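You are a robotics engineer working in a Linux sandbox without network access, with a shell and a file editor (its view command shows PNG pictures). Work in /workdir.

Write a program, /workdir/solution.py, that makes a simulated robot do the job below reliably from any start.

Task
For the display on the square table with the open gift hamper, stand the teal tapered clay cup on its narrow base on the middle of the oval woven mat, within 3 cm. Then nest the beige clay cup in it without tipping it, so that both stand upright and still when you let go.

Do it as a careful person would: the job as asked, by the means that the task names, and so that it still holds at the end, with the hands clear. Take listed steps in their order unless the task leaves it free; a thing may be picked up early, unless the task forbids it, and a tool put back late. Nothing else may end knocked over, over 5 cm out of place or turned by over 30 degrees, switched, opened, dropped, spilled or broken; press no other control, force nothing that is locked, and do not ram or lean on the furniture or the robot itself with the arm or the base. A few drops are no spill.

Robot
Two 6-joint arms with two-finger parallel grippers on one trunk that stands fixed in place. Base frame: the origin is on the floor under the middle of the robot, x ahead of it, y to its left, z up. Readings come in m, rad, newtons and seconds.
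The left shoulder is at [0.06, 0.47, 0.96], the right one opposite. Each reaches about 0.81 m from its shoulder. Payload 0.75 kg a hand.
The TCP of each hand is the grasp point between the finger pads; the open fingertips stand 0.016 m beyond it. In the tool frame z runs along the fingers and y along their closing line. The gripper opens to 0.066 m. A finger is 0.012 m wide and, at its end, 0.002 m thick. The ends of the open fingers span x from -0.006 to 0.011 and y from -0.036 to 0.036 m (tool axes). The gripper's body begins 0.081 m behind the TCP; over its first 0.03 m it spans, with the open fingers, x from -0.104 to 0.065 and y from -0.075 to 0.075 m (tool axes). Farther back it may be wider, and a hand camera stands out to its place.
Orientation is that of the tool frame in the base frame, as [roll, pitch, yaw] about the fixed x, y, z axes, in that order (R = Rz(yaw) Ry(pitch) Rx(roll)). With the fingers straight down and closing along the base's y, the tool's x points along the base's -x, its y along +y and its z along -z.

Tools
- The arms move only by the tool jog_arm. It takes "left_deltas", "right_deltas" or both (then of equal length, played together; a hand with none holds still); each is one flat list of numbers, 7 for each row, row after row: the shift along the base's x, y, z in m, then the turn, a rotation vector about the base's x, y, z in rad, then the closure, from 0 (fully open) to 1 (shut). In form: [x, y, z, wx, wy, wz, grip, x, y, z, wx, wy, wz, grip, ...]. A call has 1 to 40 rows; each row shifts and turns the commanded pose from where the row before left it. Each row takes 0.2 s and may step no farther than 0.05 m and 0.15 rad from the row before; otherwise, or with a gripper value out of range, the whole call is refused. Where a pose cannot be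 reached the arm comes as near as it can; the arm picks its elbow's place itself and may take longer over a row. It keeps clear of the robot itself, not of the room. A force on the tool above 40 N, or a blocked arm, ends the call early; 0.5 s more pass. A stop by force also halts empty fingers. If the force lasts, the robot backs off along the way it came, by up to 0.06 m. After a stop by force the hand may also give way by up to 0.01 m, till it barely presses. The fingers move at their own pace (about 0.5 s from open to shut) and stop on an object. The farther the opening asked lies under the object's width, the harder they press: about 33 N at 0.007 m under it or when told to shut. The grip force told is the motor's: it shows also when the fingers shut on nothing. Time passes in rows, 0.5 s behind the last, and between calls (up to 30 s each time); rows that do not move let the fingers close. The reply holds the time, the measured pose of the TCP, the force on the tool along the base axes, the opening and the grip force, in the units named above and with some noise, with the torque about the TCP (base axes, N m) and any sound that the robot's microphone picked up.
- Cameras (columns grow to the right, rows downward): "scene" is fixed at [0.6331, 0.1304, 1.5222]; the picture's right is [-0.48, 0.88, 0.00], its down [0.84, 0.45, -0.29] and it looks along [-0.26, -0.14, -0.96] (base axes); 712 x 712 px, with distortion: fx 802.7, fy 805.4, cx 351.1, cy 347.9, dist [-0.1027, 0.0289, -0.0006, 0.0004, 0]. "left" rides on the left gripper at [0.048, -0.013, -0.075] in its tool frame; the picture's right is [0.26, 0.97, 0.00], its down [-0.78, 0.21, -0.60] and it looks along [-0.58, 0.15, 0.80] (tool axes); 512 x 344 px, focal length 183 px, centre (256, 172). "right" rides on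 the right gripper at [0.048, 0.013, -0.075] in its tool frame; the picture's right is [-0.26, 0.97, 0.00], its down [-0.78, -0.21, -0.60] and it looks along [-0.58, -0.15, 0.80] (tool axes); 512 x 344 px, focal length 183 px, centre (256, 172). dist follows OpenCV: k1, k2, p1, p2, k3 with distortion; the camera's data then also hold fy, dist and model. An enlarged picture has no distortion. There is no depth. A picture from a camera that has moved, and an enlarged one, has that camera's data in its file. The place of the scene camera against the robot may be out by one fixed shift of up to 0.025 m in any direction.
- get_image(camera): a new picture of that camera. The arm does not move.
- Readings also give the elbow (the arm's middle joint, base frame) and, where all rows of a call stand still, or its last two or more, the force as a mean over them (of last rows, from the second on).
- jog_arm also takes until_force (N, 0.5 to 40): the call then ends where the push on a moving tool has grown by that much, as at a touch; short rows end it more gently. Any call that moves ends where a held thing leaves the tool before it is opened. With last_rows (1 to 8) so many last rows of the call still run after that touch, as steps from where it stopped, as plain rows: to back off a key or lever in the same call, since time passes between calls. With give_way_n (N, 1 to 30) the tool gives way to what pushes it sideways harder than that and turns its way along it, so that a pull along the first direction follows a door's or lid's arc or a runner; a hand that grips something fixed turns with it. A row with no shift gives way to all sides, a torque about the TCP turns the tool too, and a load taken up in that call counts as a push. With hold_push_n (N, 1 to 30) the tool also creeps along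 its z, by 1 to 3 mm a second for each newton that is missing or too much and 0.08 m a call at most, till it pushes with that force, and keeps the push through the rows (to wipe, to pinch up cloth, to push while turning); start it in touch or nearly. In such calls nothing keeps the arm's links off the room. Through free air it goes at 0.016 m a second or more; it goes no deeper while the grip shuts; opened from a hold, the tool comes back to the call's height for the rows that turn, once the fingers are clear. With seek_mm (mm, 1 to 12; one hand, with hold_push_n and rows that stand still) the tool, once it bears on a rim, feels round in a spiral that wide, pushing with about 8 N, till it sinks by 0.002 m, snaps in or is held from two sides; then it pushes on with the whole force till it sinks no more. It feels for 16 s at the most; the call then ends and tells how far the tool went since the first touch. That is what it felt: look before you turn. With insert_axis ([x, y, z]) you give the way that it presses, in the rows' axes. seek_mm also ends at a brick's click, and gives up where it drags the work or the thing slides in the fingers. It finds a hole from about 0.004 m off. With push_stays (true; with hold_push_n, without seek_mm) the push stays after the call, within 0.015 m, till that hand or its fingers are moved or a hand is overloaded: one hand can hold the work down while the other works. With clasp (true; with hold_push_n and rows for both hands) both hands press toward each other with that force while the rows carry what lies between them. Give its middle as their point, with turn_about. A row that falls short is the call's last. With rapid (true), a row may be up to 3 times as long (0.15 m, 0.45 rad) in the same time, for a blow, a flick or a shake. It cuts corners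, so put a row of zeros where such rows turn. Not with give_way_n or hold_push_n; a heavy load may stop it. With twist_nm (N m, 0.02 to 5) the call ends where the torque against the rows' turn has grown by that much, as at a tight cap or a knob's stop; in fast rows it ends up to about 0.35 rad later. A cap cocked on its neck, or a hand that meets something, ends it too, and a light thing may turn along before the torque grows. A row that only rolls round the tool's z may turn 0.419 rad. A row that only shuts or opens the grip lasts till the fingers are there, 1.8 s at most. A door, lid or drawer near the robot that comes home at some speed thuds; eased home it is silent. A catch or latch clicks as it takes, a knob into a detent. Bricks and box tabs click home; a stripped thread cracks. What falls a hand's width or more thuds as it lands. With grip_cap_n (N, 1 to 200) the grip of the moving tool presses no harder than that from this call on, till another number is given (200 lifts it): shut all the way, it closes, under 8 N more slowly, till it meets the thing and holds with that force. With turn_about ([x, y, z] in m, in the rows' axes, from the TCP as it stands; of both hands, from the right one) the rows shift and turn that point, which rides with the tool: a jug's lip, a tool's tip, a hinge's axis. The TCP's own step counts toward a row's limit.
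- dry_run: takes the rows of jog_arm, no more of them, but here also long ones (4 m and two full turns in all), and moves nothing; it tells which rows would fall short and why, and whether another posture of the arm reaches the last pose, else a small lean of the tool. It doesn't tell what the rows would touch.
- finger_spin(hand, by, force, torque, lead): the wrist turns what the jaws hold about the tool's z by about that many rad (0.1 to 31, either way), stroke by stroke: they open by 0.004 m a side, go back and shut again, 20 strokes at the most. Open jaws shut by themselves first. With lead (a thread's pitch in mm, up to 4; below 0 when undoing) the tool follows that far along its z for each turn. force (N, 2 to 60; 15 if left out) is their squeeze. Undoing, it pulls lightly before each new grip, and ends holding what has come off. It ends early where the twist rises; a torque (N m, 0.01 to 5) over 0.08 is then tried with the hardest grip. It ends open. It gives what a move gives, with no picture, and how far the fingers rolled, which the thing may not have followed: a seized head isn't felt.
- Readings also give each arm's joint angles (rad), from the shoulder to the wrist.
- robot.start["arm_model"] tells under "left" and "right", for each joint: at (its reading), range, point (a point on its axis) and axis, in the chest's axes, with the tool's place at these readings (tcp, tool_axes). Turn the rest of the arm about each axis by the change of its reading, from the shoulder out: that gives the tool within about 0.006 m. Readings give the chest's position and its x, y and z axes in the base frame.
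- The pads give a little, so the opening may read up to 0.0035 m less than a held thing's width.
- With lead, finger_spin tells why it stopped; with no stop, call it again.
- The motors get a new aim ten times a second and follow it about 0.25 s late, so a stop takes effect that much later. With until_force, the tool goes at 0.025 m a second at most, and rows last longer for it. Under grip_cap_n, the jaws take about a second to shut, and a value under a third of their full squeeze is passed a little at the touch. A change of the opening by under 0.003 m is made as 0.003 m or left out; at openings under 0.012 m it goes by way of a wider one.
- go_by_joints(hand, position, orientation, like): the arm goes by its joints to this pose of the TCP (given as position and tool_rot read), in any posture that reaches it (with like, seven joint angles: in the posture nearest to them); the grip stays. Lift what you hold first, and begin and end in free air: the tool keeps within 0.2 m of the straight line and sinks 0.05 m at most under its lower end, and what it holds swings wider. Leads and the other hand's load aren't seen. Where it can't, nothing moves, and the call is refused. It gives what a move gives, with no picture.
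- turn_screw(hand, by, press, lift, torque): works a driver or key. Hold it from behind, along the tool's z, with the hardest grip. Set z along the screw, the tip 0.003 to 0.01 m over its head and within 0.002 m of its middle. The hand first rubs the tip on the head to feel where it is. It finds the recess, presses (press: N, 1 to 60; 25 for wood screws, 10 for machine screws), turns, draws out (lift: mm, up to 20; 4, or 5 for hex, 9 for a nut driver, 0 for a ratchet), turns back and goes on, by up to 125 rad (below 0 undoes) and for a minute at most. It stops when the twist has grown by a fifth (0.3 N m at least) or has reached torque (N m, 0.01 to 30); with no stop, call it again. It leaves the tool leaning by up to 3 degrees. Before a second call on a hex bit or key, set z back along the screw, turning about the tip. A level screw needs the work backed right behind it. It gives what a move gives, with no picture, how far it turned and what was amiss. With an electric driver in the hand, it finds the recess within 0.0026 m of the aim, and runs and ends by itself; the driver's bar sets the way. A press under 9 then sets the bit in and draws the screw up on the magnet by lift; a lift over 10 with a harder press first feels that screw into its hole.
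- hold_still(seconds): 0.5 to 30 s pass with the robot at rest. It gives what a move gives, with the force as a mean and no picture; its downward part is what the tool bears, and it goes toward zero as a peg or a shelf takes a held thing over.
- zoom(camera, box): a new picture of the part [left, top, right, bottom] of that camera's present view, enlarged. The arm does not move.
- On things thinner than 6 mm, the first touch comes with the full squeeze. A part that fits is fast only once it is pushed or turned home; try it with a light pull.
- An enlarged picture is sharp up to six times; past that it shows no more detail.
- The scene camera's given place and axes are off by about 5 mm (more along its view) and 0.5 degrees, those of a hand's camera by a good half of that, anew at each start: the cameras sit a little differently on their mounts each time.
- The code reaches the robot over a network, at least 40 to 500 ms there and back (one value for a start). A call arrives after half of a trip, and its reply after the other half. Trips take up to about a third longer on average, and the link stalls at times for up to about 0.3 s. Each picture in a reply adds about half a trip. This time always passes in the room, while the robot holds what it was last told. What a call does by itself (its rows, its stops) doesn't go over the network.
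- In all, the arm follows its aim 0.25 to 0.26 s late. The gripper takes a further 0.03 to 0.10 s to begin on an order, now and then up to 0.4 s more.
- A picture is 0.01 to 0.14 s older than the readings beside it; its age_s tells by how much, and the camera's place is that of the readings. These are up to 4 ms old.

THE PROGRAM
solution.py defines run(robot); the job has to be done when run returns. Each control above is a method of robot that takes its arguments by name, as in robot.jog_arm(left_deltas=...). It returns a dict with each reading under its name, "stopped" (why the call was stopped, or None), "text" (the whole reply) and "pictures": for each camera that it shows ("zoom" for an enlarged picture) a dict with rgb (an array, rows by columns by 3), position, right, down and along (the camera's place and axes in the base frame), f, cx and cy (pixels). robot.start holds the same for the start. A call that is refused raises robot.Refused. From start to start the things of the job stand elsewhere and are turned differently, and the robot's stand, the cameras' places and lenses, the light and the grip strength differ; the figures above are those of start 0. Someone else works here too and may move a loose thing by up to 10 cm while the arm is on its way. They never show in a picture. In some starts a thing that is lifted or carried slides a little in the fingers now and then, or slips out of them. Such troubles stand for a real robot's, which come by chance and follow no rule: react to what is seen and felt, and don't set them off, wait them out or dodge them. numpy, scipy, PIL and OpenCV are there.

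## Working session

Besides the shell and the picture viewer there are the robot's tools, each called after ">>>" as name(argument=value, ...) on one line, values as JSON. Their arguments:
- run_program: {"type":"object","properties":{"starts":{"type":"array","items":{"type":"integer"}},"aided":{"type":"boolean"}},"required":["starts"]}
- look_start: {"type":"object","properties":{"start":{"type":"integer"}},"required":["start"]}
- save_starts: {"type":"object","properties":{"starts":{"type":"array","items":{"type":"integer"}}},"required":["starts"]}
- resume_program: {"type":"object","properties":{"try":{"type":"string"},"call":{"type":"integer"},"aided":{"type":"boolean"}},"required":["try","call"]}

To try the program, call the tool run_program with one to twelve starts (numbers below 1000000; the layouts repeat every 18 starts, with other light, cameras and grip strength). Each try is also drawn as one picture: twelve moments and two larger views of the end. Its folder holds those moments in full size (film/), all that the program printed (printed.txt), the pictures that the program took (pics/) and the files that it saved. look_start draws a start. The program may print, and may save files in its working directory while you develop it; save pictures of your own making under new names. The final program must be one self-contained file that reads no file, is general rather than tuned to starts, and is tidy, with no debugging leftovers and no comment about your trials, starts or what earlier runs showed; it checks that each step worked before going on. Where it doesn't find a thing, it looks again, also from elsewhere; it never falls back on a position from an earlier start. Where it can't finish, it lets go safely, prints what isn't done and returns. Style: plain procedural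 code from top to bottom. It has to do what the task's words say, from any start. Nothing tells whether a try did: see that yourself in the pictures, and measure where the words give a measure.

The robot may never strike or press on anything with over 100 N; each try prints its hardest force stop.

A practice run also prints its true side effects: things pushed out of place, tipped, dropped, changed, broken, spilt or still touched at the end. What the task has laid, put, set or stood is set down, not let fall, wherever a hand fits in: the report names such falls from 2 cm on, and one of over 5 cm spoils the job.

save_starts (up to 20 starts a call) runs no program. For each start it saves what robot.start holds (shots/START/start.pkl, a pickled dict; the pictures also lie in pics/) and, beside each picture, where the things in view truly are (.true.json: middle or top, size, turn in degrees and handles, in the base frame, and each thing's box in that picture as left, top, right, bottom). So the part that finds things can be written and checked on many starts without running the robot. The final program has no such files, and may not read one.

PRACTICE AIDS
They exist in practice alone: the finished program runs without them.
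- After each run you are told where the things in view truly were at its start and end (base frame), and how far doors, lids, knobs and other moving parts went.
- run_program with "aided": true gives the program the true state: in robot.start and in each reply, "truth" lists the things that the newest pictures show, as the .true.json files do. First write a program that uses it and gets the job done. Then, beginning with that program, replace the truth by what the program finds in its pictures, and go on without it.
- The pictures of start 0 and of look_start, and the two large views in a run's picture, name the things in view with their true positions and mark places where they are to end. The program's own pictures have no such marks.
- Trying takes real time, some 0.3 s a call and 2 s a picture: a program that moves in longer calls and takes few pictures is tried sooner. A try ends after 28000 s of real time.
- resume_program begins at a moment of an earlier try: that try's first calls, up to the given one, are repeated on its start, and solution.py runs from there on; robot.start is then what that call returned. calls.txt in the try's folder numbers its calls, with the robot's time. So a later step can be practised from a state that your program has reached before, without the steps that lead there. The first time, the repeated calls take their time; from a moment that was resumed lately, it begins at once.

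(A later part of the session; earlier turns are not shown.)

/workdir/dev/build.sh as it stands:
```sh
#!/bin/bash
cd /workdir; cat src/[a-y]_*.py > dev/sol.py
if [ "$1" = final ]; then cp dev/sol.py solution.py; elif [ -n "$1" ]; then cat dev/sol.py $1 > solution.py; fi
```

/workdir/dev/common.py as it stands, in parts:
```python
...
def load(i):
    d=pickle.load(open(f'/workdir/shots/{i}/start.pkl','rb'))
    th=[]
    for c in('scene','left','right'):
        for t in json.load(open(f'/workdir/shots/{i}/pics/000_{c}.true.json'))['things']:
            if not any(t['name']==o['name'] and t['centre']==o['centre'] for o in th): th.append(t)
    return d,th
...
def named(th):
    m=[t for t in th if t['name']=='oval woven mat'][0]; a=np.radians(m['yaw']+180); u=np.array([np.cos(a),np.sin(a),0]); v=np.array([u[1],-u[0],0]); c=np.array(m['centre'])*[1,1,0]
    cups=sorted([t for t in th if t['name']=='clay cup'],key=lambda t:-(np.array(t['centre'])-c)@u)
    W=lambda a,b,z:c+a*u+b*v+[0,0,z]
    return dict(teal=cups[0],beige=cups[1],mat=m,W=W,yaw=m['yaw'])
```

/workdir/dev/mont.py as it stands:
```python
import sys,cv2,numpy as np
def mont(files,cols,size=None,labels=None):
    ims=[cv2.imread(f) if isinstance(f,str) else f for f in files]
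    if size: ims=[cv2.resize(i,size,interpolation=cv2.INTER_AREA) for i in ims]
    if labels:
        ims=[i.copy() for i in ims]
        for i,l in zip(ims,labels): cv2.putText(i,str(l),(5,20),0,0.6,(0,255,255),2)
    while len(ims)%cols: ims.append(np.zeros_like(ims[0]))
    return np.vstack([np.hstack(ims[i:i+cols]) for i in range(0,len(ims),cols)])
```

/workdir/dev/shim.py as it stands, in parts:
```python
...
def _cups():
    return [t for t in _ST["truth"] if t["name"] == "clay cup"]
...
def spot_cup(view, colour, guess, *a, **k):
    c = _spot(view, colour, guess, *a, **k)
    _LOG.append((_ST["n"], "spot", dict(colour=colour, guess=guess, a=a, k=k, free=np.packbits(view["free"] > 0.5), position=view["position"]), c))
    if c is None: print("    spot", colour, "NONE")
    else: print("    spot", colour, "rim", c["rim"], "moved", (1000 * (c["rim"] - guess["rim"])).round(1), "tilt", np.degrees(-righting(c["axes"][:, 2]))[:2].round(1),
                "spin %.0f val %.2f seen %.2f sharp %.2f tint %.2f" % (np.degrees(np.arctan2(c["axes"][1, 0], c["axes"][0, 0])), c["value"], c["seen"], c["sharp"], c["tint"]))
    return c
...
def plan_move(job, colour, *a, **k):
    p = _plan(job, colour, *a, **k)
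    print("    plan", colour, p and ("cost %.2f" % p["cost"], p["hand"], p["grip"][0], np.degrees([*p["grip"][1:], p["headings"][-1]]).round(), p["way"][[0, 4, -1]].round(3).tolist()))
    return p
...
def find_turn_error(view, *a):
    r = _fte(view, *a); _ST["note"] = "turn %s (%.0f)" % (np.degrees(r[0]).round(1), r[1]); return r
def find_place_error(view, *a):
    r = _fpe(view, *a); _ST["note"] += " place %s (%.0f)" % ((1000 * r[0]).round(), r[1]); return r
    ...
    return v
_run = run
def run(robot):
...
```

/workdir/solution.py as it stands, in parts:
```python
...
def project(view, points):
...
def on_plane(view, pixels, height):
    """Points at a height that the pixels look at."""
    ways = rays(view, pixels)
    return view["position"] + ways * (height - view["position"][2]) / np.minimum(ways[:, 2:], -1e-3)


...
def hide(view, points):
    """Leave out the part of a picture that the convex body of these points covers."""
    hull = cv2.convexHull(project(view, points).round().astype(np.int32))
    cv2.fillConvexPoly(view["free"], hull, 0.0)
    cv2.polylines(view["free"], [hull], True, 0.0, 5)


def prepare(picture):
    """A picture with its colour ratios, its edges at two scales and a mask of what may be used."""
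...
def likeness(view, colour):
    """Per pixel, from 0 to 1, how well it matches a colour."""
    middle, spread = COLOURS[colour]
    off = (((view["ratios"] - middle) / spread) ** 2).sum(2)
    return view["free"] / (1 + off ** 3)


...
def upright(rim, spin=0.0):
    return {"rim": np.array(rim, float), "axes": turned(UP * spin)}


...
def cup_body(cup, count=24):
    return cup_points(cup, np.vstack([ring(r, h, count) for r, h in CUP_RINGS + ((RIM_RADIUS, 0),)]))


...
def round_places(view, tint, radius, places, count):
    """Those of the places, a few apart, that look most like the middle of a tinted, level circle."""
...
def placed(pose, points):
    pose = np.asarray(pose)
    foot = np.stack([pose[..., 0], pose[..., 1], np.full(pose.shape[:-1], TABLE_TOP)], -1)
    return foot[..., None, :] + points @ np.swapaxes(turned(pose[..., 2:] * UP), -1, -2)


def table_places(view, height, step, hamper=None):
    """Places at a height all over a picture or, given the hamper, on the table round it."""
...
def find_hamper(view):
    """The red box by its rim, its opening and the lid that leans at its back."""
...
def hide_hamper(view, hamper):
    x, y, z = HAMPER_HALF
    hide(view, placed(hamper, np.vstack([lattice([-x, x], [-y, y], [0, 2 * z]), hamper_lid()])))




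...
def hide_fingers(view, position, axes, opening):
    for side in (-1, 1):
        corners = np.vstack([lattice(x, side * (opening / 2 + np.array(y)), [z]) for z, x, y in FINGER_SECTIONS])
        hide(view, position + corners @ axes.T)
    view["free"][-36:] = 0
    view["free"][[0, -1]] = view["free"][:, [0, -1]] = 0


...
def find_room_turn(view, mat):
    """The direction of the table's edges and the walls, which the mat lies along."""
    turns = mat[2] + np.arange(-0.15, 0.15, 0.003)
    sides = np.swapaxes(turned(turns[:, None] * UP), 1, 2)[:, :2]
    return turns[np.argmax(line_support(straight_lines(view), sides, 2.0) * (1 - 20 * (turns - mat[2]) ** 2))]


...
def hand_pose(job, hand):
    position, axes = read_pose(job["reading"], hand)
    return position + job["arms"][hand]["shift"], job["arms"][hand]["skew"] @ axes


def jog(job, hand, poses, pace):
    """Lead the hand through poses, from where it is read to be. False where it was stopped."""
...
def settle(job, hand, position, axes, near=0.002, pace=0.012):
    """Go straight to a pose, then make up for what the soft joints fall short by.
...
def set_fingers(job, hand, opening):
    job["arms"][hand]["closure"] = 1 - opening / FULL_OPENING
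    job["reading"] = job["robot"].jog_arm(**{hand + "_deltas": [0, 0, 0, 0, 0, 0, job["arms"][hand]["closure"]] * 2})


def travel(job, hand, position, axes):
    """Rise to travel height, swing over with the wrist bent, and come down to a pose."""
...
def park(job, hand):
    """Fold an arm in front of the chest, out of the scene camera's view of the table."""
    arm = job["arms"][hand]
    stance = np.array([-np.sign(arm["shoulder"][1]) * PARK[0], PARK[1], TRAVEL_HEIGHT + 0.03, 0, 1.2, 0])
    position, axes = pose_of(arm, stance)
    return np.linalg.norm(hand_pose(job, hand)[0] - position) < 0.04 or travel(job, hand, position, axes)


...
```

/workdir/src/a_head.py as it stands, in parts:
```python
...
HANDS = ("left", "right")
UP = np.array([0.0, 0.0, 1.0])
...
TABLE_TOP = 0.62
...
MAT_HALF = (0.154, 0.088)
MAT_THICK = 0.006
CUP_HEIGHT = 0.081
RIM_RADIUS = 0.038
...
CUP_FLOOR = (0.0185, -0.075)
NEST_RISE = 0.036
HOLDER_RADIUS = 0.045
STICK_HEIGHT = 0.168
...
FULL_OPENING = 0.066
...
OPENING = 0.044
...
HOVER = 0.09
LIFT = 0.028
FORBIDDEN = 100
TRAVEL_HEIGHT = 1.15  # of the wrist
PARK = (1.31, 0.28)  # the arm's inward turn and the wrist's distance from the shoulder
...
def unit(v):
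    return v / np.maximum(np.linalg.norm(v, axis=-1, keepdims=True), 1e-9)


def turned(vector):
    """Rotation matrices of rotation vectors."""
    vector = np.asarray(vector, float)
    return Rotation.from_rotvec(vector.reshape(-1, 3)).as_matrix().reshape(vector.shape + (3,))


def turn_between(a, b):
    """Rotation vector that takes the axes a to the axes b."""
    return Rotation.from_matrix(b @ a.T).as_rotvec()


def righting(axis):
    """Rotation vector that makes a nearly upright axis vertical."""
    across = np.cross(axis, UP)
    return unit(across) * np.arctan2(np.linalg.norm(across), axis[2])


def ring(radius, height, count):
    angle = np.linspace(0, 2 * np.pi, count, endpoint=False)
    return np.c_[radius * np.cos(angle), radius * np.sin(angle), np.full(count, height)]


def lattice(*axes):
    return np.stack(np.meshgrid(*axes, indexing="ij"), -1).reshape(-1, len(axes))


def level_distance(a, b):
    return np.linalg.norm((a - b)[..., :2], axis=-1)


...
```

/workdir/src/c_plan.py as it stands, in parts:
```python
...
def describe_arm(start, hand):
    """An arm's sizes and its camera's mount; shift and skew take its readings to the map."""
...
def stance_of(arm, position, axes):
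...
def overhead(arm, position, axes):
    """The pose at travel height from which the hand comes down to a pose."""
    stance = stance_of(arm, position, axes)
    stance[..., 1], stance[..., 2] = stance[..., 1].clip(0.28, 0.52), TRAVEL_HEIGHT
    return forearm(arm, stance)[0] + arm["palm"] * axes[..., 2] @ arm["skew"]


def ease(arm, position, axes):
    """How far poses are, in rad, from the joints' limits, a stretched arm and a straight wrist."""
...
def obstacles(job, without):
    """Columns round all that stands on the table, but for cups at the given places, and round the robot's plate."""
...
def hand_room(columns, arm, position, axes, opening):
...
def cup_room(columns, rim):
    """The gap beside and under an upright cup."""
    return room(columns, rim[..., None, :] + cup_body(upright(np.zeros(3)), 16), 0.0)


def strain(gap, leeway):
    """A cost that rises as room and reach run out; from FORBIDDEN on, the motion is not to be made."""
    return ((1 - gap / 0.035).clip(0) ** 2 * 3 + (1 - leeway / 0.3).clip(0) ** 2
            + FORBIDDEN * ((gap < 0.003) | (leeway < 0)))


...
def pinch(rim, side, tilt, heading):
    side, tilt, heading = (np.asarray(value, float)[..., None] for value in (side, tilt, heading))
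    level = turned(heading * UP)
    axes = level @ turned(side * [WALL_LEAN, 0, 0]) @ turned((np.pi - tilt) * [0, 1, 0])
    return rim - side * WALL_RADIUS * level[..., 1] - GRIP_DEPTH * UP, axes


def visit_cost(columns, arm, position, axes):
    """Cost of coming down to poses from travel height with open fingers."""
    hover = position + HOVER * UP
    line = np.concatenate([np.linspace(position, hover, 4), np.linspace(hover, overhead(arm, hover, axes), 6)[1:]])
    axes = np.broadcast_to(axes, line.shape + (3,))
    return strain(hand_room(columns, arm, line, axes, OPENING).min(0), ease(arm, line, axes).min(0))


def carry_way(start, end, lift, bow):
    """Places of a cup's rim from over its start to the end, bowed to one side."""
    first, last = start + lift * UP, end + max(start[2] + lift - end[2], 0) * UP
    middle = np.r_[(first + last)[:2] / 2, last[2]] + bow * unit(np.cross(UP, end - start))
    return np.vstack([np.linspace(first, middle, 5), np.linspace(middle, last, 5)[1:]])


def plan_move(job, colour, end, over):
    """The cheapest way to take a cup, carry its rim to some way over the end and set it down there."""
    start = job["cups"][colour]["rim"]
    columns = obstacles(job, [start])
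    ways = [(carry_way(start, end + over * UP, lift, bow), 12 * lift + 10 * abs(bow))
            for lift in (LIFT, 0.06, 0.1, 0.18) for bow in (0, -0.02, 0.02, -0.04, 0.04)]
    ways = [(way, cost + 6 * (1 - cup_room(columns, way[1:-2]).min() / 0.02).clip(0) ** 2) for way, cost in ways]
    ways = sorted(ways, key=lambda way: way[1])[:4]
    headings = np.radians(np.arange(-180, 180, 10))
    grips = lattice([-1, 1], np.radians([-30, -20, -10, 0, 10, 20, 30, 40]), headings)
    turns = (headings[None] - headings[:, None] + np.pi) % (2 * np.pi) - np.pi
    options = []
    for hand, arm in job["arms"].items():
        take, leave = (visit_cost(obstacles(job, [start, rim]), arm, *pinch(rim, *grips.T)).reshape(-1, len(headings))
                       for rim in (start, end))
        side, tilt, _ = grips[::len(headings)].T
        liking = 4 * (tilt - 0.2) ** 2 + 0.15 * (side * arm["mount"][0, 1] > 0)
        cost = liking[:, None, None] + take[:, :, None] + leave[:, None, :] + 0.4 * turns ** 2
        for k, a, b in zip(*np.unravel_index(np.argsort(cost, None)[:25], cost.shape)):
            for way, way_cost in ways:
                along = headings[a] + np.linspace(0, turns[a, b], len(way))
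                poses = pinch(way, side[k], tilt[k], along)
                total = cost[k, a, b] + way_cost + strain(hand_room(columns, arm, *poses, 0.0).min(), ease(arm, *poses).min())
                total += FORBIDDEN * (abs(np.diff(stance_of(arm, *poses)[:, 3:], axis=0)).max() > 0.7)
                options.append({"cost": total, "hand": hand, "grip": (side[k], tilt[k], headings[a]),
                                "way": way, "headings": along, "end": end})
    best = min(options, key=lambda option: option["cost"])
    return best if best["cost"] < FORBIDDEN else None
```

```bash
cd /workdir && python3 - <<'EOF'
import re
def sub(path, old, new):
    s=open(path).read(); assert s.count(old)==1,(path,old,s.count(old)); open(path,'w').write(s.replace(old,new))
sub('src/a_head.py','NEST_RISE = 0.036\n','SEAT_RISE = 0.035  # of one rim over the other, fully nested\nLEDGE_RISE = 0.045  # where the cups, not being quite round, catch on each other\n')
sub('src/a_head.py','FORBIDDEN = 100\n','TOUCH = 5.0  # N\nSEAT_TURNS = np.radians([0, 7.2, 14.4, -7.2, -14.4, -18, -10.8, -3.6, 3.6, 10.8])\nFORBIDDEN = 100\n')
s=open('src/c_plan.py').read()
a=s.index('def plan_move')
s=s[:a]+'''def plan_move(job, colour, end, over, nesting):
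    """The cheapest way to take a cup, carry its rim to some way over the end and set it down there.

    Nesting needs room to turn the cup both ways. A grip near to how a hand now is comes cheaper.
    """
    start = job["cups"][colour]["rim"]
    columns = obstacles(job, [start])
    least = CUP_HEIGHT - SEAT_RISE if start[2] > TABLE_TOP + CUP_HEIGHT + 0.025 else 0
    ways = [(carry_way(start, end + over * UP, least + lift, bow), 12 * lift + 10 * abs(bow))
            for lift in (LIFT, 0.06, 0.1, 0.18) for bow in (0, -0.02, 0.02, -0.04, 0.04)]
    others = obstacles(job, [start, end] if nesting else [start])
    ways = [(way, cost + 6 * (1 - cup_room(others, way[1:-1]).min() / 0.02).clip(0) ** 2) for way, cost in ways]
    ways = sorted(ways, key=lambda way: way[1])[:4]
    headings = np.radians(np.arange(-180, 180, 10))
    grips = lattice([-1, 1], np.radians([-30, -20, -10, 0, 10, 20, 30, 40]), headings)
    side, tilt, _ = grips[::len(headings)].T
    turns = (headings[None] - headings[:, None] + np.pi) % (2 * np.pi) - np.pi
    options = []
    for hand, arm in job["arms"].items():
        take, leave = (visit_cost(obstacles(job, [start, rim]), arm, *pinch(rim, *grips.T)).reshape(-1, len(headings))
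                       for rim in (start, end))
        if nesting:
            leave = np.max([np.roll(leave, k, 1) for k in range(-2, 3)], 0)
        if job["working"]:
            change = np.linalg.norm(pinch(start, *grips.T)[1] - hand_pose(job, hand)[1], axis=(1, 2))
            take += 0.3 * change.reshape(take.shape) if hand == job["working"] else 1.0
        liking = 4 * (tilt - 0.2) ** 2 + 0.15 * (side * arm["mount"][0, 1] > 0)
        cost = liking[:, None, None] + take[:, :, None] + leave[:, None, :] + 0.4 * turns ** 2
        for k, a, b in zip(*np.unravel_index(np.argsort(cost, None)[:25], cost.shape)):
            for way, way_cost in ways:
                poses = pinch(way, side[k], tilt[k], headings[a] + np.linspace(0, turns[a, b], len(way)))
                total = cost[k, a, b] + way_cost + strain(hand_room(columns, arm, *poses, 0.0).min(), ease(arm, *poses).min())
                total += FORBIDDEN * (abs(np.diff(stance_of(arm, *poses)[:, 3:], axis=0)).max() > 0.7)
                options.append({"cost": total, "hand": hand, "grip": (side[k], tilt[k], headings[a]),
                                "way": way, "axes": poses[1]})
    best = min(options, key=lambda option: option["cost"])
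    return best if best["cost"] < FORBIDDEN else None
'''
open('src/c_plan.py','w').write(s)
EOF
cat > src/e_job.py <<'EOF'


# ---------------------------------------------------------------- looking

def scene_view(job, around=None):
    """The scene camera's picture, or its enlargement round a place."""
    if around is None:
        return prepare(job["robot"].get_image(camera="scene")["pictures"]["scene"])
    scene = job["scene"]
    half = 0.075 * scene["f"] / np.linalg.norm(around - scene["position"])
    middle = project(scene, around).clip(half, np.array(scene["free"].shape[::-1]) - half)
    box = np.r_[middle - half, middle + half].round().astype(int).tolist()
    picture = job["robot"].zoom(camera="scene", box=box)["pictures"]["zoom"]
    scale = 240 / picture["rgb"].shape[1]
    rgb = cv2.resize(picture["rgb"], None, fx=scale, fy=scale, interpolation=cv2.INTER_AREA)
    return prepare(dict(picture, rgb=rgb, **{key: picture[key] * scale for key in ("f", "fy", "cx", "cy") if key in picture}))


def place_camera(job, hand, view):
    position, axes = hand_pose(job, hand)
    place, view["right"], view["down"], view["along"] = job["arms"][hand]["mount"] @ axes.T
    view["position"] = position + place


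def look(job, hand, turn_doubt, place_doubt=None, hold=None):
    """A picture of a hand's camera. It puts the hand's skew right and, given a doubt, its shift."""
    arm, things = job["arms"][hand], job["things"]
    view = prepare(job["robot"].get_image(camera=hand)["pictures"][hand])
    place_camera(job, hand, view)
    hide_fingers(view, *hand_pose(job, hand), job["reading"][hand + "_grip_width"])
    around = dict(view, free=view["free"].copy())
    if hold:
        hide(around, cup_body(in_room(hold, *hand_pose(job, hand))))
    plain = dict(around, free=around["free"].copy())
    for body in [placed(things["mat"], ring(1, 0, 24) * [*MAT_HALF, 0]), *map(cup_body, job["cups"].values())]:
        hide(plain, body)
    turn, support = find_turn_error(plain, (job["room"], things["hamper"][2]), max(turn_doubt, 0.02))
    if support > 30:
        arm["skew"] = turned(turn / (1 + 0.02 / support / turn_doubt ** 2)) @ arm["skew"]
    if place_doubt:
        place_camera(job, hand, around)
        shift, match = find_place_error(around, things, job["cups"].values(), np.array([place_doubt, place_doubt, 0.004]))
        if match > 30:
            arm["shift"] = (arm["shift"] + shift).clip([-0.07, -0.07, -0.012], [0.07, 0.07, 0.012])
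    place_camera(job, hand, view)
    return view


def standing_height(job, place):
    """The height of the rim of a cup that stands at a place, on the mat or beside it."""
    on_mat = (np.r_[place[:2] - job["things"]["mat"][:2], 0] @ turned(job["things"]["mat"][2] * UP))[:2]
    return TABLE_TOP + CUP_HEIGHT + MAT_THICK * (np.linalg.norm(on_mat / (np.array(MAT_HALF) + 0.01)) < 1)


def at_height(view, cup, height):
    """The upright cup that looks the same to a camera with its rim at another height."""
    return upright(on_plane(view, project(view, cup["rim"]), height)[0], np.arctan2(cup["axes"][1, 0], cup["axes"][0, 0]))


def find_cup(job, view, colour, enlarge):
    """The upright cup of a colour, anywhere on the table in a picture."""
    places = table_places(view, TABLE_TOP + CUP_HEIGHT + 0.015, 0.003, job["things"]["hamper"])
    for place, _ in round_places(view, likeness(view, colour), RIM_RADIUS - 0.001, places, 2):
        cup = spot_cup(scene_view(job, place) if enlarge else view, colour, upright(place), 0.01, 0.03, 2.0, 0.025)
        if cup:
            return at_height(view, cup, standing_height(job, cup["rim"]))
    return None


def survey(job):
    """Map the table from the scene camera. Tells what wasn't found."""
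    for hand in HANDS:
        park(job, hand)
    job["working"] = None
    view = job["scene"] = scene_view(job)
    things, before = job["things"], job["cups"]
    things["hamper"] = find_hamper(view)
    if things["hamper"] is None:
        return "the hamper"
    hide_hamper(view, things["hamper"])
    for name, find in (("mat", find_mat), ("carton", find_carton), ("holder", find_holder)):
        things[name] = find(view, things["hamper"])
        if things[name] is None:
            return "the " + name
    job["room"] = find_room_turn(view, things["mat"])
    cups = {colour: find_cup(job, view, colour, True) for colour in ("teal", "beige")}
    if cups["beige"] and job["teal at"] is not None:
        inner = at_height(view, cups["beige"], job["teal at"][2] + SEAT_RISE)
        if level_distance(inner["rim"], cups["teal"]["rim"] if cups["teal"] else job["teal at"]) < 0.04:
            cups = {"beige": inner, "teal": upright(inner["rim"] - SEAT_RISE * UP)}
    job["cups"] = {colour: cup for colour, cup in cups.items() if cup}
    if cups["teal"]:
        job["teal at"] = cups["teal"]["rim"]
    return next((f"the {colour} cup" for colour, cup in cups.items() if not cup), None)


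# ---------------------------------------------------------------- handling a cup
# A hold is a cup in the tool's axes.

def in_hand(cup, position, axes):
    return {"rim": (cup["rim"] - position) @ axes, "axes": axes.T @ cup["axes"]}


def in_room(hold, position, axes):
    return {"rim": position + axes @ hold["rim"], "axes": axes @ hold["axes"]}


def bearing(hold, rim, axes):
    """The pose nearest to some axes at which the held cup is upright with its rim at a place."""
    axes = turned(righting(axes @ hold["axes"][:, 2])) @ axes
    return rim - axes @ hold["rim"], axes


def holding(job, hand):
    return job["arms"][hand]["closure"] == 1 and job["reading"][hand + "_grip_width"] > 0.0012


def approach(job, colour, *goal):
    """Plan, go over the cup and find out where the hand truly is; then plan again with that."""
    plan = plan_move(job, colour, *goal)
    for _ in range(3):
        if plan is None:
            break
        hand, grip = plan["hand"], plan["grip"]
        position, axes = pinch(job["cups"][colour]["rim"], *grip)
        job["arms"][hand]["closure"] = 1 - OPENING / FULL_OPENING
        if not (park(job, HANDS[hand == "left"]) and travel(job, hand, overhead(job["arms"][hand], position, axes), axes)):
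            return None
        look(job, hand, 0.06, 0.025)
        job["working"] = hand
        plan, planned = plan_move(job, colour, *goal), plan
        if plan and plan["hand"] == hand and plan["grip"] == grip:
            return plan
    return plan and planned


def take(job, colour, plan):
    """Come down on a cup in stages and pinch its wall. None where it isn't, or doesn't stay, as mapped."""
    hand, cup = plan["hand"], job["cups"][colour]
    for height, place_doubt, leeway in ((HOVER, 0.01, 0.018), (0.055, None, 0.009), (0.03, None, 0.007), (0.004, None, 0.007)):
        position, axes = pinch(cup["rim"], *plan["grip"])
        if not settle(job, hand, position + height * UP, axes, 0.002 + 0.06 * height, 0.012 + 0.2 * height):
            return None
        view = look(job, hand, 0.025 if place_doubt else 0.012, place_doubt)
        seen = spot_cup(view, colour, cup, leeway, 0.012, 1.0, 0.018 if place_doubt else 0.006)
        if seen is None or level_distance(seen["rim"], cup["rim"]) > leeway:
            return None
        cup = dict(seen, axes=turned(righting(seen["axes"][:, 2])) @ seen["axes"])
    if not settle(job, hand, *pinch(cup["rim"], *plan["grip"])):
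        return None
    set_fingers(job, hand, 0.0)
    plan["way"][:3] += np.linspace(1, 0, 3, endpoint=False)[:, None] * (cup["rim"] - job["cups"].pop(colour)["rim"])
    plan["start"] = cup["rim"]
    return check_hold(job, hand, colour, in_hand(cup, *hand_pose(job, hand)))[0]


def check_hold(job, hand, colour, hold, turn_doubt=0.012, place_doubt=None):
    """How the cup now sits in the fingers, or None where it is out of them; and the picture round it."""
    if not holding(job, hand):
        return None, None
    view = look(job, hand, turn_doubt, place_doubt, hold)
    pose = hand_pose(job, hand)
    guess = in_room(hold, *pose)
    cup = (spot_cup(view, colour, guess, 0.008, 0.08, 0.1, 0.009) or spot_cup(view, colour, guess, 0.02, 0.3, 0.1, 0.018)
           or guess)
    hide(view, cup_body(cup))
    return in_hand(cup, *pose), view


def carry(job, hand, colour, hold, way, turns):
    """Lift the cup and take it along a way, in stretches that make up for the arm's sag and any slide."""
    for first, last in ((0, 1), (1, 5), (5, 9)):
        poses = [bearing(hold, rim, axes) for rim, axes in zip(way[first:last], turns[first:last])]
        arrived = jog(job, hand, poses, 0.02) and settle(job, hand, *poses[-1], 0.005)
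        hold, _ = check_hold(job, hand, colour, hold, 0.025, 0.008 if last == 9 else None)
        if hold is None or not arrived:
            return hold, False
    return hold, True


def set_down(job, hand, hold, rim, axes):
    """Lower the held cup over a place of its rim till it bears on something. Tells where its rim then is."""
    position, axes = bearing(hold, rim, axes)
    friction = []
    for height in (0.018, 0.009):
        if not settle(job, hand, position + height * UP, axes, 0.003):
            break
        friction.append(job["reading"][hand + "_contact_force"][2])
    else:
        push = min(TOUCH + max(friction) - friction[-1], 20)
        job["reading"] = job["robot"].jog_arm(**{hand + "_deltas": [0, 0, -0.0012, 0, 0, 0, 1] * 30}, until_force=push)
    return in_room(hold, *hand_pose(job, hand))["rim"]


def let_go(job, hand):
    """Open the fingers round the wall and rise straight out of the cup."""
    position, axes = hand_pose(job, hand)
    if job["arms"][hand]["closure"] == 1:
        set_fingers(job, hand, 0.03)
    settle(job, hand, position + 0.05 * UP, axes, 0.012, 0.015)
    set_fingers(job, hand, OPENING)


def find_under(job, hand, hold):
    """The hold, and the teal cup as seen past the held one: from right over it or from a step back."""
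    teal, axes = job["cups"]["teal"], hand_pose(job, hand)[1]
    for back in (0.0, 0.025):
        settle(job, hand, *bearing(hold, teal["rim"] + 0.1 * UP - back * unit(axes[:, 0] * [1, 1, 0]), axes), 0.005)
        hold, view = check_hold(job, hand, "beige", hold)
        seen = hold and spot_cup(view, "teal", teal, 0.02, 0.012, 1.0, 0.018)
        if seen or hold is None:
            break
    return hold, seen


def nest(job, hand, hold, rim):
    """Lower the beige cup into the teal one. Where it catches, ease it up, turn it a little and try again."""
    axes, caught = hand_pose(job, hand)[1], []
    for turn in SEAT_TURNS:
        aim = turned(turn * UP) @ axes
        if not caught:
            settle(job, hand, *bearing(hold, rim + 0.1 * UP, aim), 0.003)
        settle(job, hand, *bearing(hold, rim + 0.072 * UP, aim), 0.005)
        hold, _ = check_hold(job, hand, "beige", hold, 0.005)
        if hold is None:
            return False
        reached = set_down(job, hand, hold, rim + LEDGE_RISE * UP, aim)
        rise = reached[2] - rim[2]
        if not holding(job, hand):
            return False
        if rise < (SEAT_RISE + LEDGE_RISE) / 2 or (len(caught) > 1 and rise < np.median(caught) - 0.007):
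            return True
        caught.append(rise)
        rim = np.r_[(rim[:2] + reached[:2]) / 2, rim[2]]
    return False


def move_cup(job, colour, end, nesting):
    """Take a cup and stand it with its rim at the end, or nest it there; failing that, put it back."""
    plan = approach(job, colour, end, CUP_HEIGHT - SEAT_RISE + 0.02 if nesting else LIFT, nesting)
    if plan is None:
        return
    hand = plan["hand"]
    hold, arrived = take(job, colour, plan), False
    if hold:
        job["seated"] = False
        hold, arrived = carry(job, hand, colour, hold, plan["way"], plan["axes"])
    if arrived and nesting:
        hold, teal = find_under(job, hand, hold)
        arrived = bool(teal)
        job["seated"] = arrived and nest(job, hand, hold, teal["rim"])
    elif arrived:
        set_down(job, hand, hold, end, plan["axes"][-1])
    if hold and not arrived:
        back = np.argmin(np.linalg.norm(plan["way"] - in_room(hold, *hand_pose(job, hand))["rim"], axis=1))
        steps = np.linspace(back, 0, 9).round().astype(int)
        hold, _ = carry(job, hand, colour, hold, plan["way"][steps], plan["axes"][steps])
        if hold:
            set_down(job, hand, hold, plan["start"], plan["axes"][0])
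    let_go(job, hand)


# ---------------------------------------------------------------- the job

def work(job):
    """Look at the table and do the next thing that it lacks, till it is right. Tells what isn't done."""
    lacking, aside = "nothing was begun", None
    for _ in range(12):
        missing = survey(job)
        if missing:
            lacking = missing + " was not found"
            continue
        teal, beige = job["cups"]["teal"]["rim"], job["cups"]["beige"]["rim"]
        middle = np.r_[job["things"]["mat"][:2], TABLE_TOP + MAT_THICK + CUP_HEIGHT]
        nested = level_distance(teal, beige) < 0.01
        aside = beige if aside is None else aside
        if level_distance(teal, middle) > (0.024 if nested else 0.016):
            lacking = "the teal cup is not on the middle of the mat"
            if nested or level_distance(beige, middle) < 0.09:
                move_cup(job, "beige", aside, False)
            else:
                move_cup(job, "teal", middle, False)
        elif not (nested and job["seated"]):
            lacking = "the beige cup is not nested in the teal one"
            move_cup(job, "beige", teal + SEAT_RISE * UP, True)
        else:
            return None
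    return lacking


def run(robot):
    job = {"robot": robot, "reading": robot.start, "things": {}, "cups": {}, "teal at": None, "seated": False,
           "working": None, "arms": {hand: describe_arm(robot.start, hand) for hand in HANDS}}
    lacking = work(job)
    print("Not done: " + lacking if lacking else "Done: the cups stand nested on the middle of the mat.")
EOF
python3 - <<'EOF'
p='/workdir/dev/shim.py'; s=open(p).read()
s=s.replace('''np.degrees([*p["grip"][1:], p["headings"][-1]]).round()''','''np.degrees(p["grip"][1:]).round(), "turn %.0f" % np.degrees(turn_between(p["axes"][0], p["axes"][-1])[2])''')
s=s.replace('''_run = run''','''_set_down = set_down
def set_down(job, hand, hold, rim, axes):
    r = _set_down(job, hand, hold, rim, axes)
    job["robot"].get_image(camera=hand)
    print("    SETDOWN off", (1000 * (r - rim)).round(1), "true", [(t["centre"], t["tilt"], t["yaw"]) for t in _cups()])
    return r
_run = run''')
open(p,'w').write(s)
EOF
dev/build.sh dev/shim.py && python3 -c "import ast;ast.parse(open('solution.py').read())" && cat dev/t_plan.py
```

```text
from common import *
import sol as S, time
np.set_printoptions(suppress=True,linewidth=200,precision=3)
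def mkjob(i):
    d,th=load(i); N=named(th); W=N['W']; y=np.radians(N['yaw'])
    job=dict(arms={h:S.arm_sizes(d,h) for h in S.HANDS},
      things=dict(hamper=np.r_[W(.15,.19,0)[:2],y+np.radians(33)],mat=np.r_[W(0,0,0)[:2],y],carton=np.r_[W(-.093,.247,0)[:2],y-np.radians(8)],holder=np.r_[W(-.106,.027,0)[:2],0]),
      cups={c:S.upright(np.r_[N[c]['centre'][:2],.701]) for c in('teal','beige')})
    return d,N,job
def show(job,col,end,over):
    t0=time.time(); p=S.plan_move(job,col,end,over)
    if p is None: return 'NONE'
    arm=job['arms'][p['hand']]; cols=S.obstacles(job,[col]); s,t,h=p['grip']
    a=S.pinch(job['cups'][col]['rim'],s,t,h); b=S.pinch(end,s,t,h+p['turn']); w=S.pinch(p['way'],s,t,h+p['shares']*p['turn'])
    return '%5.2f %-5s s%+d tilt %3.0f head %4.0f turn %4.0f | room %3.0f %3.0f %3.0f cup %3.0f | ease %.2f %.2f %.2f lift %.2f %.1fs'%(p['cost'],p['hand'],s,*np.degrees([t,h,p['turn']]),
      1000*S.hand_room(cols,arm,*a,S.OPENING),1000*S.hand_room(cols,arm,*b,S.OPENING),1000*S.hand_room(cols,arm,*w,0).min(),1000*S.cup_room(cols,p['way']).min(),S.ease(arm,*a),S.ease(arm,*b),S.ease(arm,*w).min(),p['way'][0,2]-.701,time.time()-t0)
if __name__=='__main__':
  for i in range(18):
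    d,N,job=mkjob(i)
    if i==0:
        for h in S.HANDS:
            P=np.array(d[h+'_position']); R=Rot.from_euler('xyz',d[h+'_tool_rot']).as_matrix(); st=S.stance_of(job['arms'][h],P,R); q,Q=S.pose_of(job['arms'][h],st)
            print(st,d[h+'_joint angles'],q-P,np.abs(Q-R).max())
    m=np.r_[job['things']['mat'][:2],.707]
    print('%2d'%i,'teal ',show(job,'teal',m,0.022))
    job['cups']['teal']=S.upright(m)
    print('   beige',show(job,'beige',m+[0,0,.036],0.081-.036+.018))
```

```bash
cd /workdir/dev && cat > t_plan.py <<'EOF'
from common import *
import sol as S, time
np.set_printoptions(suppress=True,linewidth=200,precision=3)
def mkjob(i):
    d,th=load(i); N=named(th); W=N['W']; y=np.radians(N['yaw'])
    job=dict(arms={h:S.describe_arm(d,h) for h in S.HANDS},working=None,reading=d,
      things=dict(hamper=np.r_[W(.15,.19,0)[:2],y+np.radians(33)],mat=np.r_[W(0,0,0)[:2],y],carton=np.r_[W(-.093,.247,0)[:2],y-np.radians(8)],holder=np.r_[W(-.106,.027,0)[:2],0]),
      cups={c:S.upright(np.r_[N[c]['centre'][:2],.701]) for c in('teal','beige')})
    return d,N,job
def show(job,col,end,over,nesting):
    t0=time.time(); p=S.plan_move(job,col,end,over,nesting)
    if p is None: return 'NONE'
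    st=job['cups'][col]['rim']
    arm=job['arms'][p['hand']]; cols=S.obstacles(job,[st]); s,t,h=p['grip']; turn=S.turn_between(p['axes'][0],p['axes'][-1])[2]
    a=S.pinch(st,s,t,h); b=S.pinch(end,s,t,h+turn); w=S.pinch(p['way'],s,t,h+np.linspace(0,turn,9))
    return '%5.2f %-5s s%+d tilt %3.0f head %4.0f turn %4.0f | room %3.0f %3.0f %3.0f cup %3.0f | ease %.2f %.2f %.2f lift %.2f %.1fs'%(p['cost'],p['hand'],s,*np.degrees([t,h,turn]),
      1000*S.hand_room(cols,arm,*a,S.OPENING),1000*S.hand_room(S.obstacles(job,[st,end]),arm,*b,S.OPENING),1000*S.hand_room(cols,arm,*w,0).min(),1000*S.cup_room(cols,p['way']).min(),S.ease(arm,*a),S.ease(arm,*b),S.ease(arm,*w).min(),p['way'][0,2]-.701,time.time()-t0)
if __name__=='__main__':
  for i in range(18):
    d,N,job=mkjob(i)
    m=np.r_[job['things']['mat'][:2],.707]
    print('%2d'%i,'teal ',show(job,'teal',m,S.LIFT,False))
    job['cups']['teal']=S.upright(m)
    print('   beige',show(job,'beige',m+[0,0,.035],0.081-.035+.02,True))
EOF
python3 t_plan.py
```

```text
 0 teal   1.17 left  s-1 tilt  20 head   10 turn  -10 | room  39  38  42 cup  10 | ease 0.21 0.22 0.26 lift 0.03 0.5s
   beige  3.63 right s+1 tilt   0 head  -70 turn  -10 | room  22  23  18 cup  20 | ease 0.35 0.11 0.15 lift 0.03 0.4s
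 1 teal   1.27 left  s-1 tilt  20 head   10 turn  -10 | room  38  38  42 cup   9 | ease 0.17 0.24 0.23 lift 0.03 0.4s
   beige NONE
 2 teal   0.91 left  s+1 tilt  20 head -100 turn  -20 | room  41  38  56 cup  10 | ease 0.24 0.29 0.31 lift 0.03 0.4s
   beige  5.04 right s+1 tilt -10 head -110 turn   30 | room  28   9  27 cup  20 | ease 0.25 0.09 0.13 lift 0.03 0.4s
 3 teal   0.85 right s-1 tilt  20 head  -70 turn  -20 | room  41  57  49 cup  10 | ease 0.24 0.29 0.30 lift 0.03 0.4s
   beige  4.70 right s-1 tilt  30 head -100 turn    0 | room  11  76  14 cup  18 | ease 0.01 0.45 0.29 lift 0.06 0.4s
 4 teal   1.18 left  s+1 tilt  30 head  -70 turn  -10 | room  51  34  57 cup  19 | ease 0.19 0.18 0.21 lift 0.03 0.4s
   beige  2.99 right s+1 tilt   0 head  -70 turn  -10 | room  27  23  21 cup  20 | ease 0.38 0.14 0.18 lift 0.03 0.4s
 5 teal   0.83 left  s-1 tilt  20 head    0 turn  -10 | room  60  43  47 cup  25 | ease 0.21 0.19 0.25 lift 0.03 0.4s
   beige  3.52 right s+1 tilt   0 head  -80 turn    0 | room  19  23  21 cup  20 | ease 0.34 0.12 0.16 lift 0.03 0.4s
 6 teal   1.63 left  s-1 tilt  30 head  -20 turn  -30 | room  33  37  29 cup   9 | ease 0.41 0.20 0.31 lift 0.03 0.4s
   beige  5.68 left  s+1 tilt   0 head  -20 turn   90 | room  28  14   5 cup  20 | ease 0.36 0.26 0.48 lift 0.06 0.4s
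 7 teal   0.92 left  s+1 tilt  20 head -100 turn  -20 | room  40  38  55 cup  10 | ease 0.24 0.29 0.31 lift 0.03 0.4s
   beige  5.42 right s+1 tilt -10 head -110 turn   30 | room  21   9  21 cup  20 | ease 0.26 0.10 0.14 lift 0.03 0.4s
 8 teal   1.40 left  s-1 tilt  20 head    0 turn  -10 | room  40  43  47 cup  10 | ease 0.16 0.19 0.23 lift 0.03 0.4s
   beige  2.96 right s+1 tilt   0 head  -70 turn  -10 | room  27  23  22 cup  20 | ease 0.38 0.13 0.17 lift 0.03 0.4s
 9 teal   0.91 left  s-1 tilt  20 head   10 turn  -10 | room  56  38  42 cup  22 | ease 0.18 0.20 0.24 lift 0.03 0.4s
   beige  6.13 right s+1 tilt -10 head -120 turn   40 | room  17   9  17 cup  17 | ease 0.18 0.11 0.14 lift 0.03 0.4s
10 teal   0.80 left  s-1 tilt  20 head    0 turn  -10 | room  61  43  47 cup  26 | ease 0.21 0.20 0.27 lift 0.03 0.4s
   beige  4.76 right s+1 tilt -10 head  -80 turn    0 | room  23   9  23 cup  20 | ease 0.32 0.13 0.18 lift 0.03 0.4s
11 teal   0.87 left  s-1 tilt  20 head   10 turn  -10 | room  50  38  42 cup  20 | ease 0.19 0.20 0.25 lift 0.03 0.4s
   beige  4.51 right s+1 tilt -10 head  -80 turn    0 | room  27   9  27 cup  20 | ease 0.31 0.13 0.18 lift 0.03 0.4s
12 teal   0.98 left  s+1 tilt  20 head  -90 turn  -20 | room  41  30  52 cup   9 | ease 0.24 0.27 0.31 lift 0.03 0.4s
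   beige  4.32 right s+1 tilt   0 head  -70 turn    0 | room  30  25  22 cup  20 | ease 0.35 0.12 0.16 lift 0.03 0.4s
13 teal   0.93 left  s+1 tilt  20 head -100 turn  -20 | room  41  38  56 cup  10 | ease 0.23 0.29 0.30 lift 0.03 0.4s
   beige NONE
14 teal   0.54 left  s+1 tilt  20 head -100 turn  -20 | room  64  38  56 cup  20 | ease 0.24 0.25 0.30 lift 0.03 0.4s
   beige  4.36 right s+1 tilt -10 head  -70 turn  -10 | room  26   9  20 cup  20 | ease 0.34 0.20 0.31 lift 0.03 0.4s
15 teal   0.53 left  s+1 tilt  20 head -100 turn  -10 | room  59  30  52 cup  28 | ease 0.26 0.25 0.32 lift 0.03 0.4s
   beige  4.31 right s+1 tilt   0 head  -70 turn    0 | room  28  25  19 cup  20 | ease 0.37 0.13 0.17 lift 0.03 0.4s
16 teal   1.47 left  s-1 tilt  20 head   10 turn  -10 | room  39  38  42 cup  10 | ease 0.14 0.20 0.21 lift 0.03 0.4s
   beige NONE
17 teal   1.14 left  s+1 tilt  30 head  -70 turn  -10 | room  58  34  57 cup  26 | ease 0.17 0.20 0.23 lift 0.03 0.4s
   beige NONE
```

```bash
cd /workdir/dev && cat > t_plan2.py <<'EOF'
from t_plan import *
i=int(sys.argv[1]); d,N,job=mkjob(i); m=np.r_[job['things']['mat'][:2],.707]; job['cups']['teal']=S.upright(m); st=job['cups']['beige']['rim']; end=m+[0,0,.035]
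print(st,m,job['things'])
H=np.radians(np.arange(-180,180,10))
for hand in S.HANDS:
  arm=job['arms'][hand]
  for s in(-1,1):
    for t in(-20,-10,0,10,20,30,40):
      o=''
      for rim in(st,end):
        P,A=S.pinch(np.tile(rim,(36,1)),np.full(36,s),np.full(36,np.radians(t)),H); cols=S.obstacles(job,[st,rim])
        c=S.visit_cost(cols,arm,P,A); hv=P+S.HOVER*S.UP
        line=np.concatenate([np.linspace(P,hv,4),np.linspace(hv,S.overhead(arm,hv,A),6)[1:]]); AA=np.broadcast_to(A,line.shape+(3,))
        g=S.hand_room(cols,arm,line,AA,S.OPENING).min(0); e=S.ease(arm,line,AA).min(0)
        o+=''.join('#' if gg<0.003 else '.' if ee<0 else str(int(min(9,cc*2))) for gg,ee,cc in zip(g,e,c))+'  '
      print('%-5s %+d %3d '%(hand,s,t),o)
EOF
python3 t_plan2.py 1; python3 t_plan2.py 13 | grep -v '^left'
```

```text
[ 0.496 -0.158  0.701] [0.476 0.045 0.707] {'hamper': array([ 0.716,  0.017, -1.78 ]), 'mat': array([ 0.476,  0.045, -2.356]), 'carton': array([ 0.585, -0.195, -2.496]), 'holder': array([ 0.42 , -0.049,  0.   ])}
left  -1 -20  ...#############################....  #######.............1000000000...###  
left  -1 -10  .################.#######.#####.....  ..................100000000001..####  
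left  -1   0  #################...####..####.....#  ...............100000000000233.####.  
left  -1  10  ################...####...........##  ...........1000000000000134###.####.  
left  -1  20  ##############..#.#####..........###  .........1000000000000025#########..  
left  -1  30  ############...#######..........####  .........000001100000013##########..  
left  -1  40  ###########..########........#######  ........10000....0001345#########...  
left  +1 -20  ####...........#####################  000003##########...........1000...00  
left  +1 -10  .####..........###############.#####  0000013455...####............10...00  
left  +1   0  ..####.........#####################  0000000001113.###.................00  
left  +1  10  ...####.........#################...  10000000000002####.###..............  
left  +1  20  ...#####.#.......#################..  ..1000000000013#########............  
left  +1  30  #...#######........#################  ...100000001112##########...........  
left  +1  40  ###..########.........##############  ....1000000....4#########...........  
right -1 -20  13.#############################0000  #######..........................###  
right -1 -10  3################.#######4#####30012  ................................####  
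right -1   0  #################544####42####41024#  ...............................####.  
right -1  10  ################532####41123310014##  ...........................###.####.  
right -1  20  ##############65#4#####2100011112###  ........................6#########..  
right -1  30  ############...#######...10023544###  ......................23##########..  
right -1  40  ###########..########....0002#######  .....................445#########...  
right +1 -20  ####..100013333#####################  ......##########....................  
right +1 -10  4####.100001003###############.#####  .............####...................  
right +1   0  35####411000002#####################  ..............###...................  
right +1  10  ...####222100014#################...  ..............####.###..............  
right +1  20  ...#####4#4210014#################..  ...............#########............  
right +1  30  #...#######43000025#################  ...............##########...........  
right +1  40  ###..########300000...##############  ................#########4..........  
[ 0.45  -0.146  0.701] [0.435 0.056 0.707] {'hamper': array([ 0.675,  0.028, -1.78 ]), 'mat': array([ 0.435,  0.056, -2.356]), 'carton': array([ 0.544, -0.184, -2.496]), 'holder': array([ 0.379, -0.038,  0.   ])}
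right -1 -20  13...###########################0000  #######..........................###  
right -1 -10  2###.############6#######3#####30001  535.............................####  
right -1   0  #################334####43####41013#  ...............................####.  
right -1  10  ################433####41234320013##  ...........................###5####.  
right -1  20  ##############4##4#####3.21001101###  .......................35#########..  
right -1  30  ###########..6########....1012333###  .....................213##########..  
right -1  40  ###########..########5...10013######  .....................335#########...  
right +1 -20  ####...11011222##############.######  ......##########....................  
right +1 -10  #####..00000002##############5######  .........5435####...................  
right +1   0  2#####.21100001#####################  ..............###...................  
right +1  10  23#####333200003#################554  ..............####5###..............  
right +1  20  ...#######4210013#################..  ...............#########6...........  
right +1  30  #...########3100014#################  ...............##########32.........  
right +1  40  ##..#########3000001...#############  ................#########34.........  
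```

```bash
cd /workdir/dev && python3 - <<'EOF'
from t_plan import *
d,N,job=mkjob(1)
m=d['arm_model']['right']
for k in m: print(k, np.round(np.array(m[k],float),3).tolist())
print(job['arms']['right'])
for i in range(18):
    d,N,job=mkjob(i); m=job['things']['mat'][:2]; b=job['cups']['beige']['rim'][:2]; t=job['cups']['teal']['rim'][:2]
    print(i,m,' '.join('%s: mat %.2f beige %.2f teal %.2f |'%(h,*[np.linalg.norm(p-job['arms'][h]['shoulder'][:2]) for p in(m,b,t)]) for h in S.HANDS), job['arms']['left']['shoulder'])
EOF
```

```text
at [0.943, 0.474, 0.0, 1.208, -0.001, 1.475, 0.941]
range [[-3.054, 3.054], [-1.815, 1.222], [0.0, 0.0], [0.035, 3.107], [-3.054, 3.054], [-1.833, 2.199], [-3.054, 3.054]]
point [[0.06, -0.47, -0.048], [0.06, -0.47, 0.0], [0.06, -0.47, 0.0], [0.172, -0.316, 0.24], [0.288, -0.155, 0.217], [0.347, -0.075, 0.206], [0.346, -0.076, 0.101]]
axis [[0.0, 0.0, 1.0], [-0.809, 0.588, 0.0], [0.0, 0.0, 0.0], [-0.809, 0.588, 0.0], [0.584, 0.804, -0.112], [-0.809, 0.587, -0.001], [-0.009, -0.014, -1.0]]
slides [0.0, 0.0, 0.0, 0.0, 0.0, 0.0, 0.0]
tcp [0.345, -0.078, 0.006]
tool_axes [[-1.0, -0.002, 0.008], [-0.002, 1.0, -0.014], [-0.008, -0.014, -1.0]]
{'shoulder': array([ 0.06, -0.47,  0.96]), 'upper': np.float64(0.3058841120424531), 'fore': np.float64(0.3000023999904), 'palm': np.float64(0.1997254866059913), 'mount': array([[ 0.048,  0.013, -0.074],
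       [-0.256,  0.967, -0.   ],
       [-0.775, -0.205, -0.598],
       [-0.578, -0.153,  0.801]]), 'shift': array([0., 0., 0.]), 'skew': array([[1., 0., 0.],
       [0., 1., 0.],
       [0., 0., 1.]]), 'closure': 0.0}
0 [0.443 0.007] left: mat 0.60 beige 0.77 teal 0.60 | right: mat 0.61 beige 0.52 teal 0.83 | [0.06 0.47 0.96]
1 [0.476 0.045] left: mat 0.59 beige 0.76 teal 0.62 | right: mat 0.66 beige 0.54 teal 0.88 | [0.06 0.47 0.96]
2 [0.429 0.05 ] left: mat 0.56 beige 0.73 teal 0.57 | right: mat 0.64 beige 0.51 teal 0.86 | [0.06 0.47 0.96]
3 [ 0.318 -0.51 ] left: mat 1.01 beige 1.15 teal 1.08 | right: mat 0.26 beige 0.25 teal 0.48 | [0.06 0.47 0.96]
4 [ 0.465 -0.015] left: mat 0.63 beige 0.80 teal 0.62 | right: mat 0.61 beige 0.51 teal 0.83 | [0.06 0.47 0.96]
5 [ 0.452 -0.002] left: mat 0.61 beige 0.78 teal 0.60 | right: mat 0.61 beige 0.52 teal 0.85 | [0.06 0.47 0.96]
6 [0.318 0.487] left: mat 0.26 beige 0.42 teal 0.34 | right: mat 0.99 beige 0.94 teal 1.20 | [0.06 0.47 0.96]
7 [0.428 0.049] left: mat 0.56 beige 0.73 teal 0.57 | right: mat 0.64 beige 0.53 teal 0.86 | [0.06 0.47 0.96]
8 [ 0.453 -0.003] left: mat 0.61 beige 0.79 teal 0.62 | right: mat 0.61 beige 0.51 teal 0.83 | [0.06 0.47 0.96]
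9 [0.468 0.018] left: mat 0.61 beige 0.80 teal 0.61 | right: mat 0.64 beige 0.53 teal 0.89 | [0.06 0.47 0.96]
10 [0.465 0.015] left: mat 0.61 beige 0.78 teal 0.60 | right: mat 0.63 beige 0.55 teal 0.86 | [0.06 0.47 0.96]
11 [0.465 0.015] left: mat 0.61 beige 0.78 teal 0.61 | right: mat 0.63 beige 0.51 teal 0.87 | [0.06 0.47 0.96]
12 [0.427 0.023] left: mat 0.58 beige 0.75 teal 0.58 | right: mat 0.61 beige 0.49 teal 0.84 | [0.06 0.47 0.96]
13 [0.435 0.056] left: mat 0.56 beige 0.73 teal 0.57 | right: mat 0.65 beige 0.51 teal 0.87 | [0.06 0.47 0.96]
14 [0.426 0.024] left: mat 0.58 beige 0.74 teal 0.57 | right: mat 0.61 beige 0.52 teal 0.86 | [0.06 0.47 0.96]
15 [0.431 0.019] left: mat 0.58 beige 0.76 teal 0.57 | right: mat 0.61 beige 0.50 teal 0.83 | [0.06 0.47 0.96]
16 [0.477 0.027] left: mat 0.61 beige 0.78 teal 0.62 | right: mat 0.65 beige 0.52 teal 0.87 | [0.06 0.47 0.96]
17 [0.496 0.024] left: mat 0.62 beige 0.78 teal 0.62 | right: mat 0.66 beige 0.56 teal 0.88 | [0.06 0.47 0.96]
```

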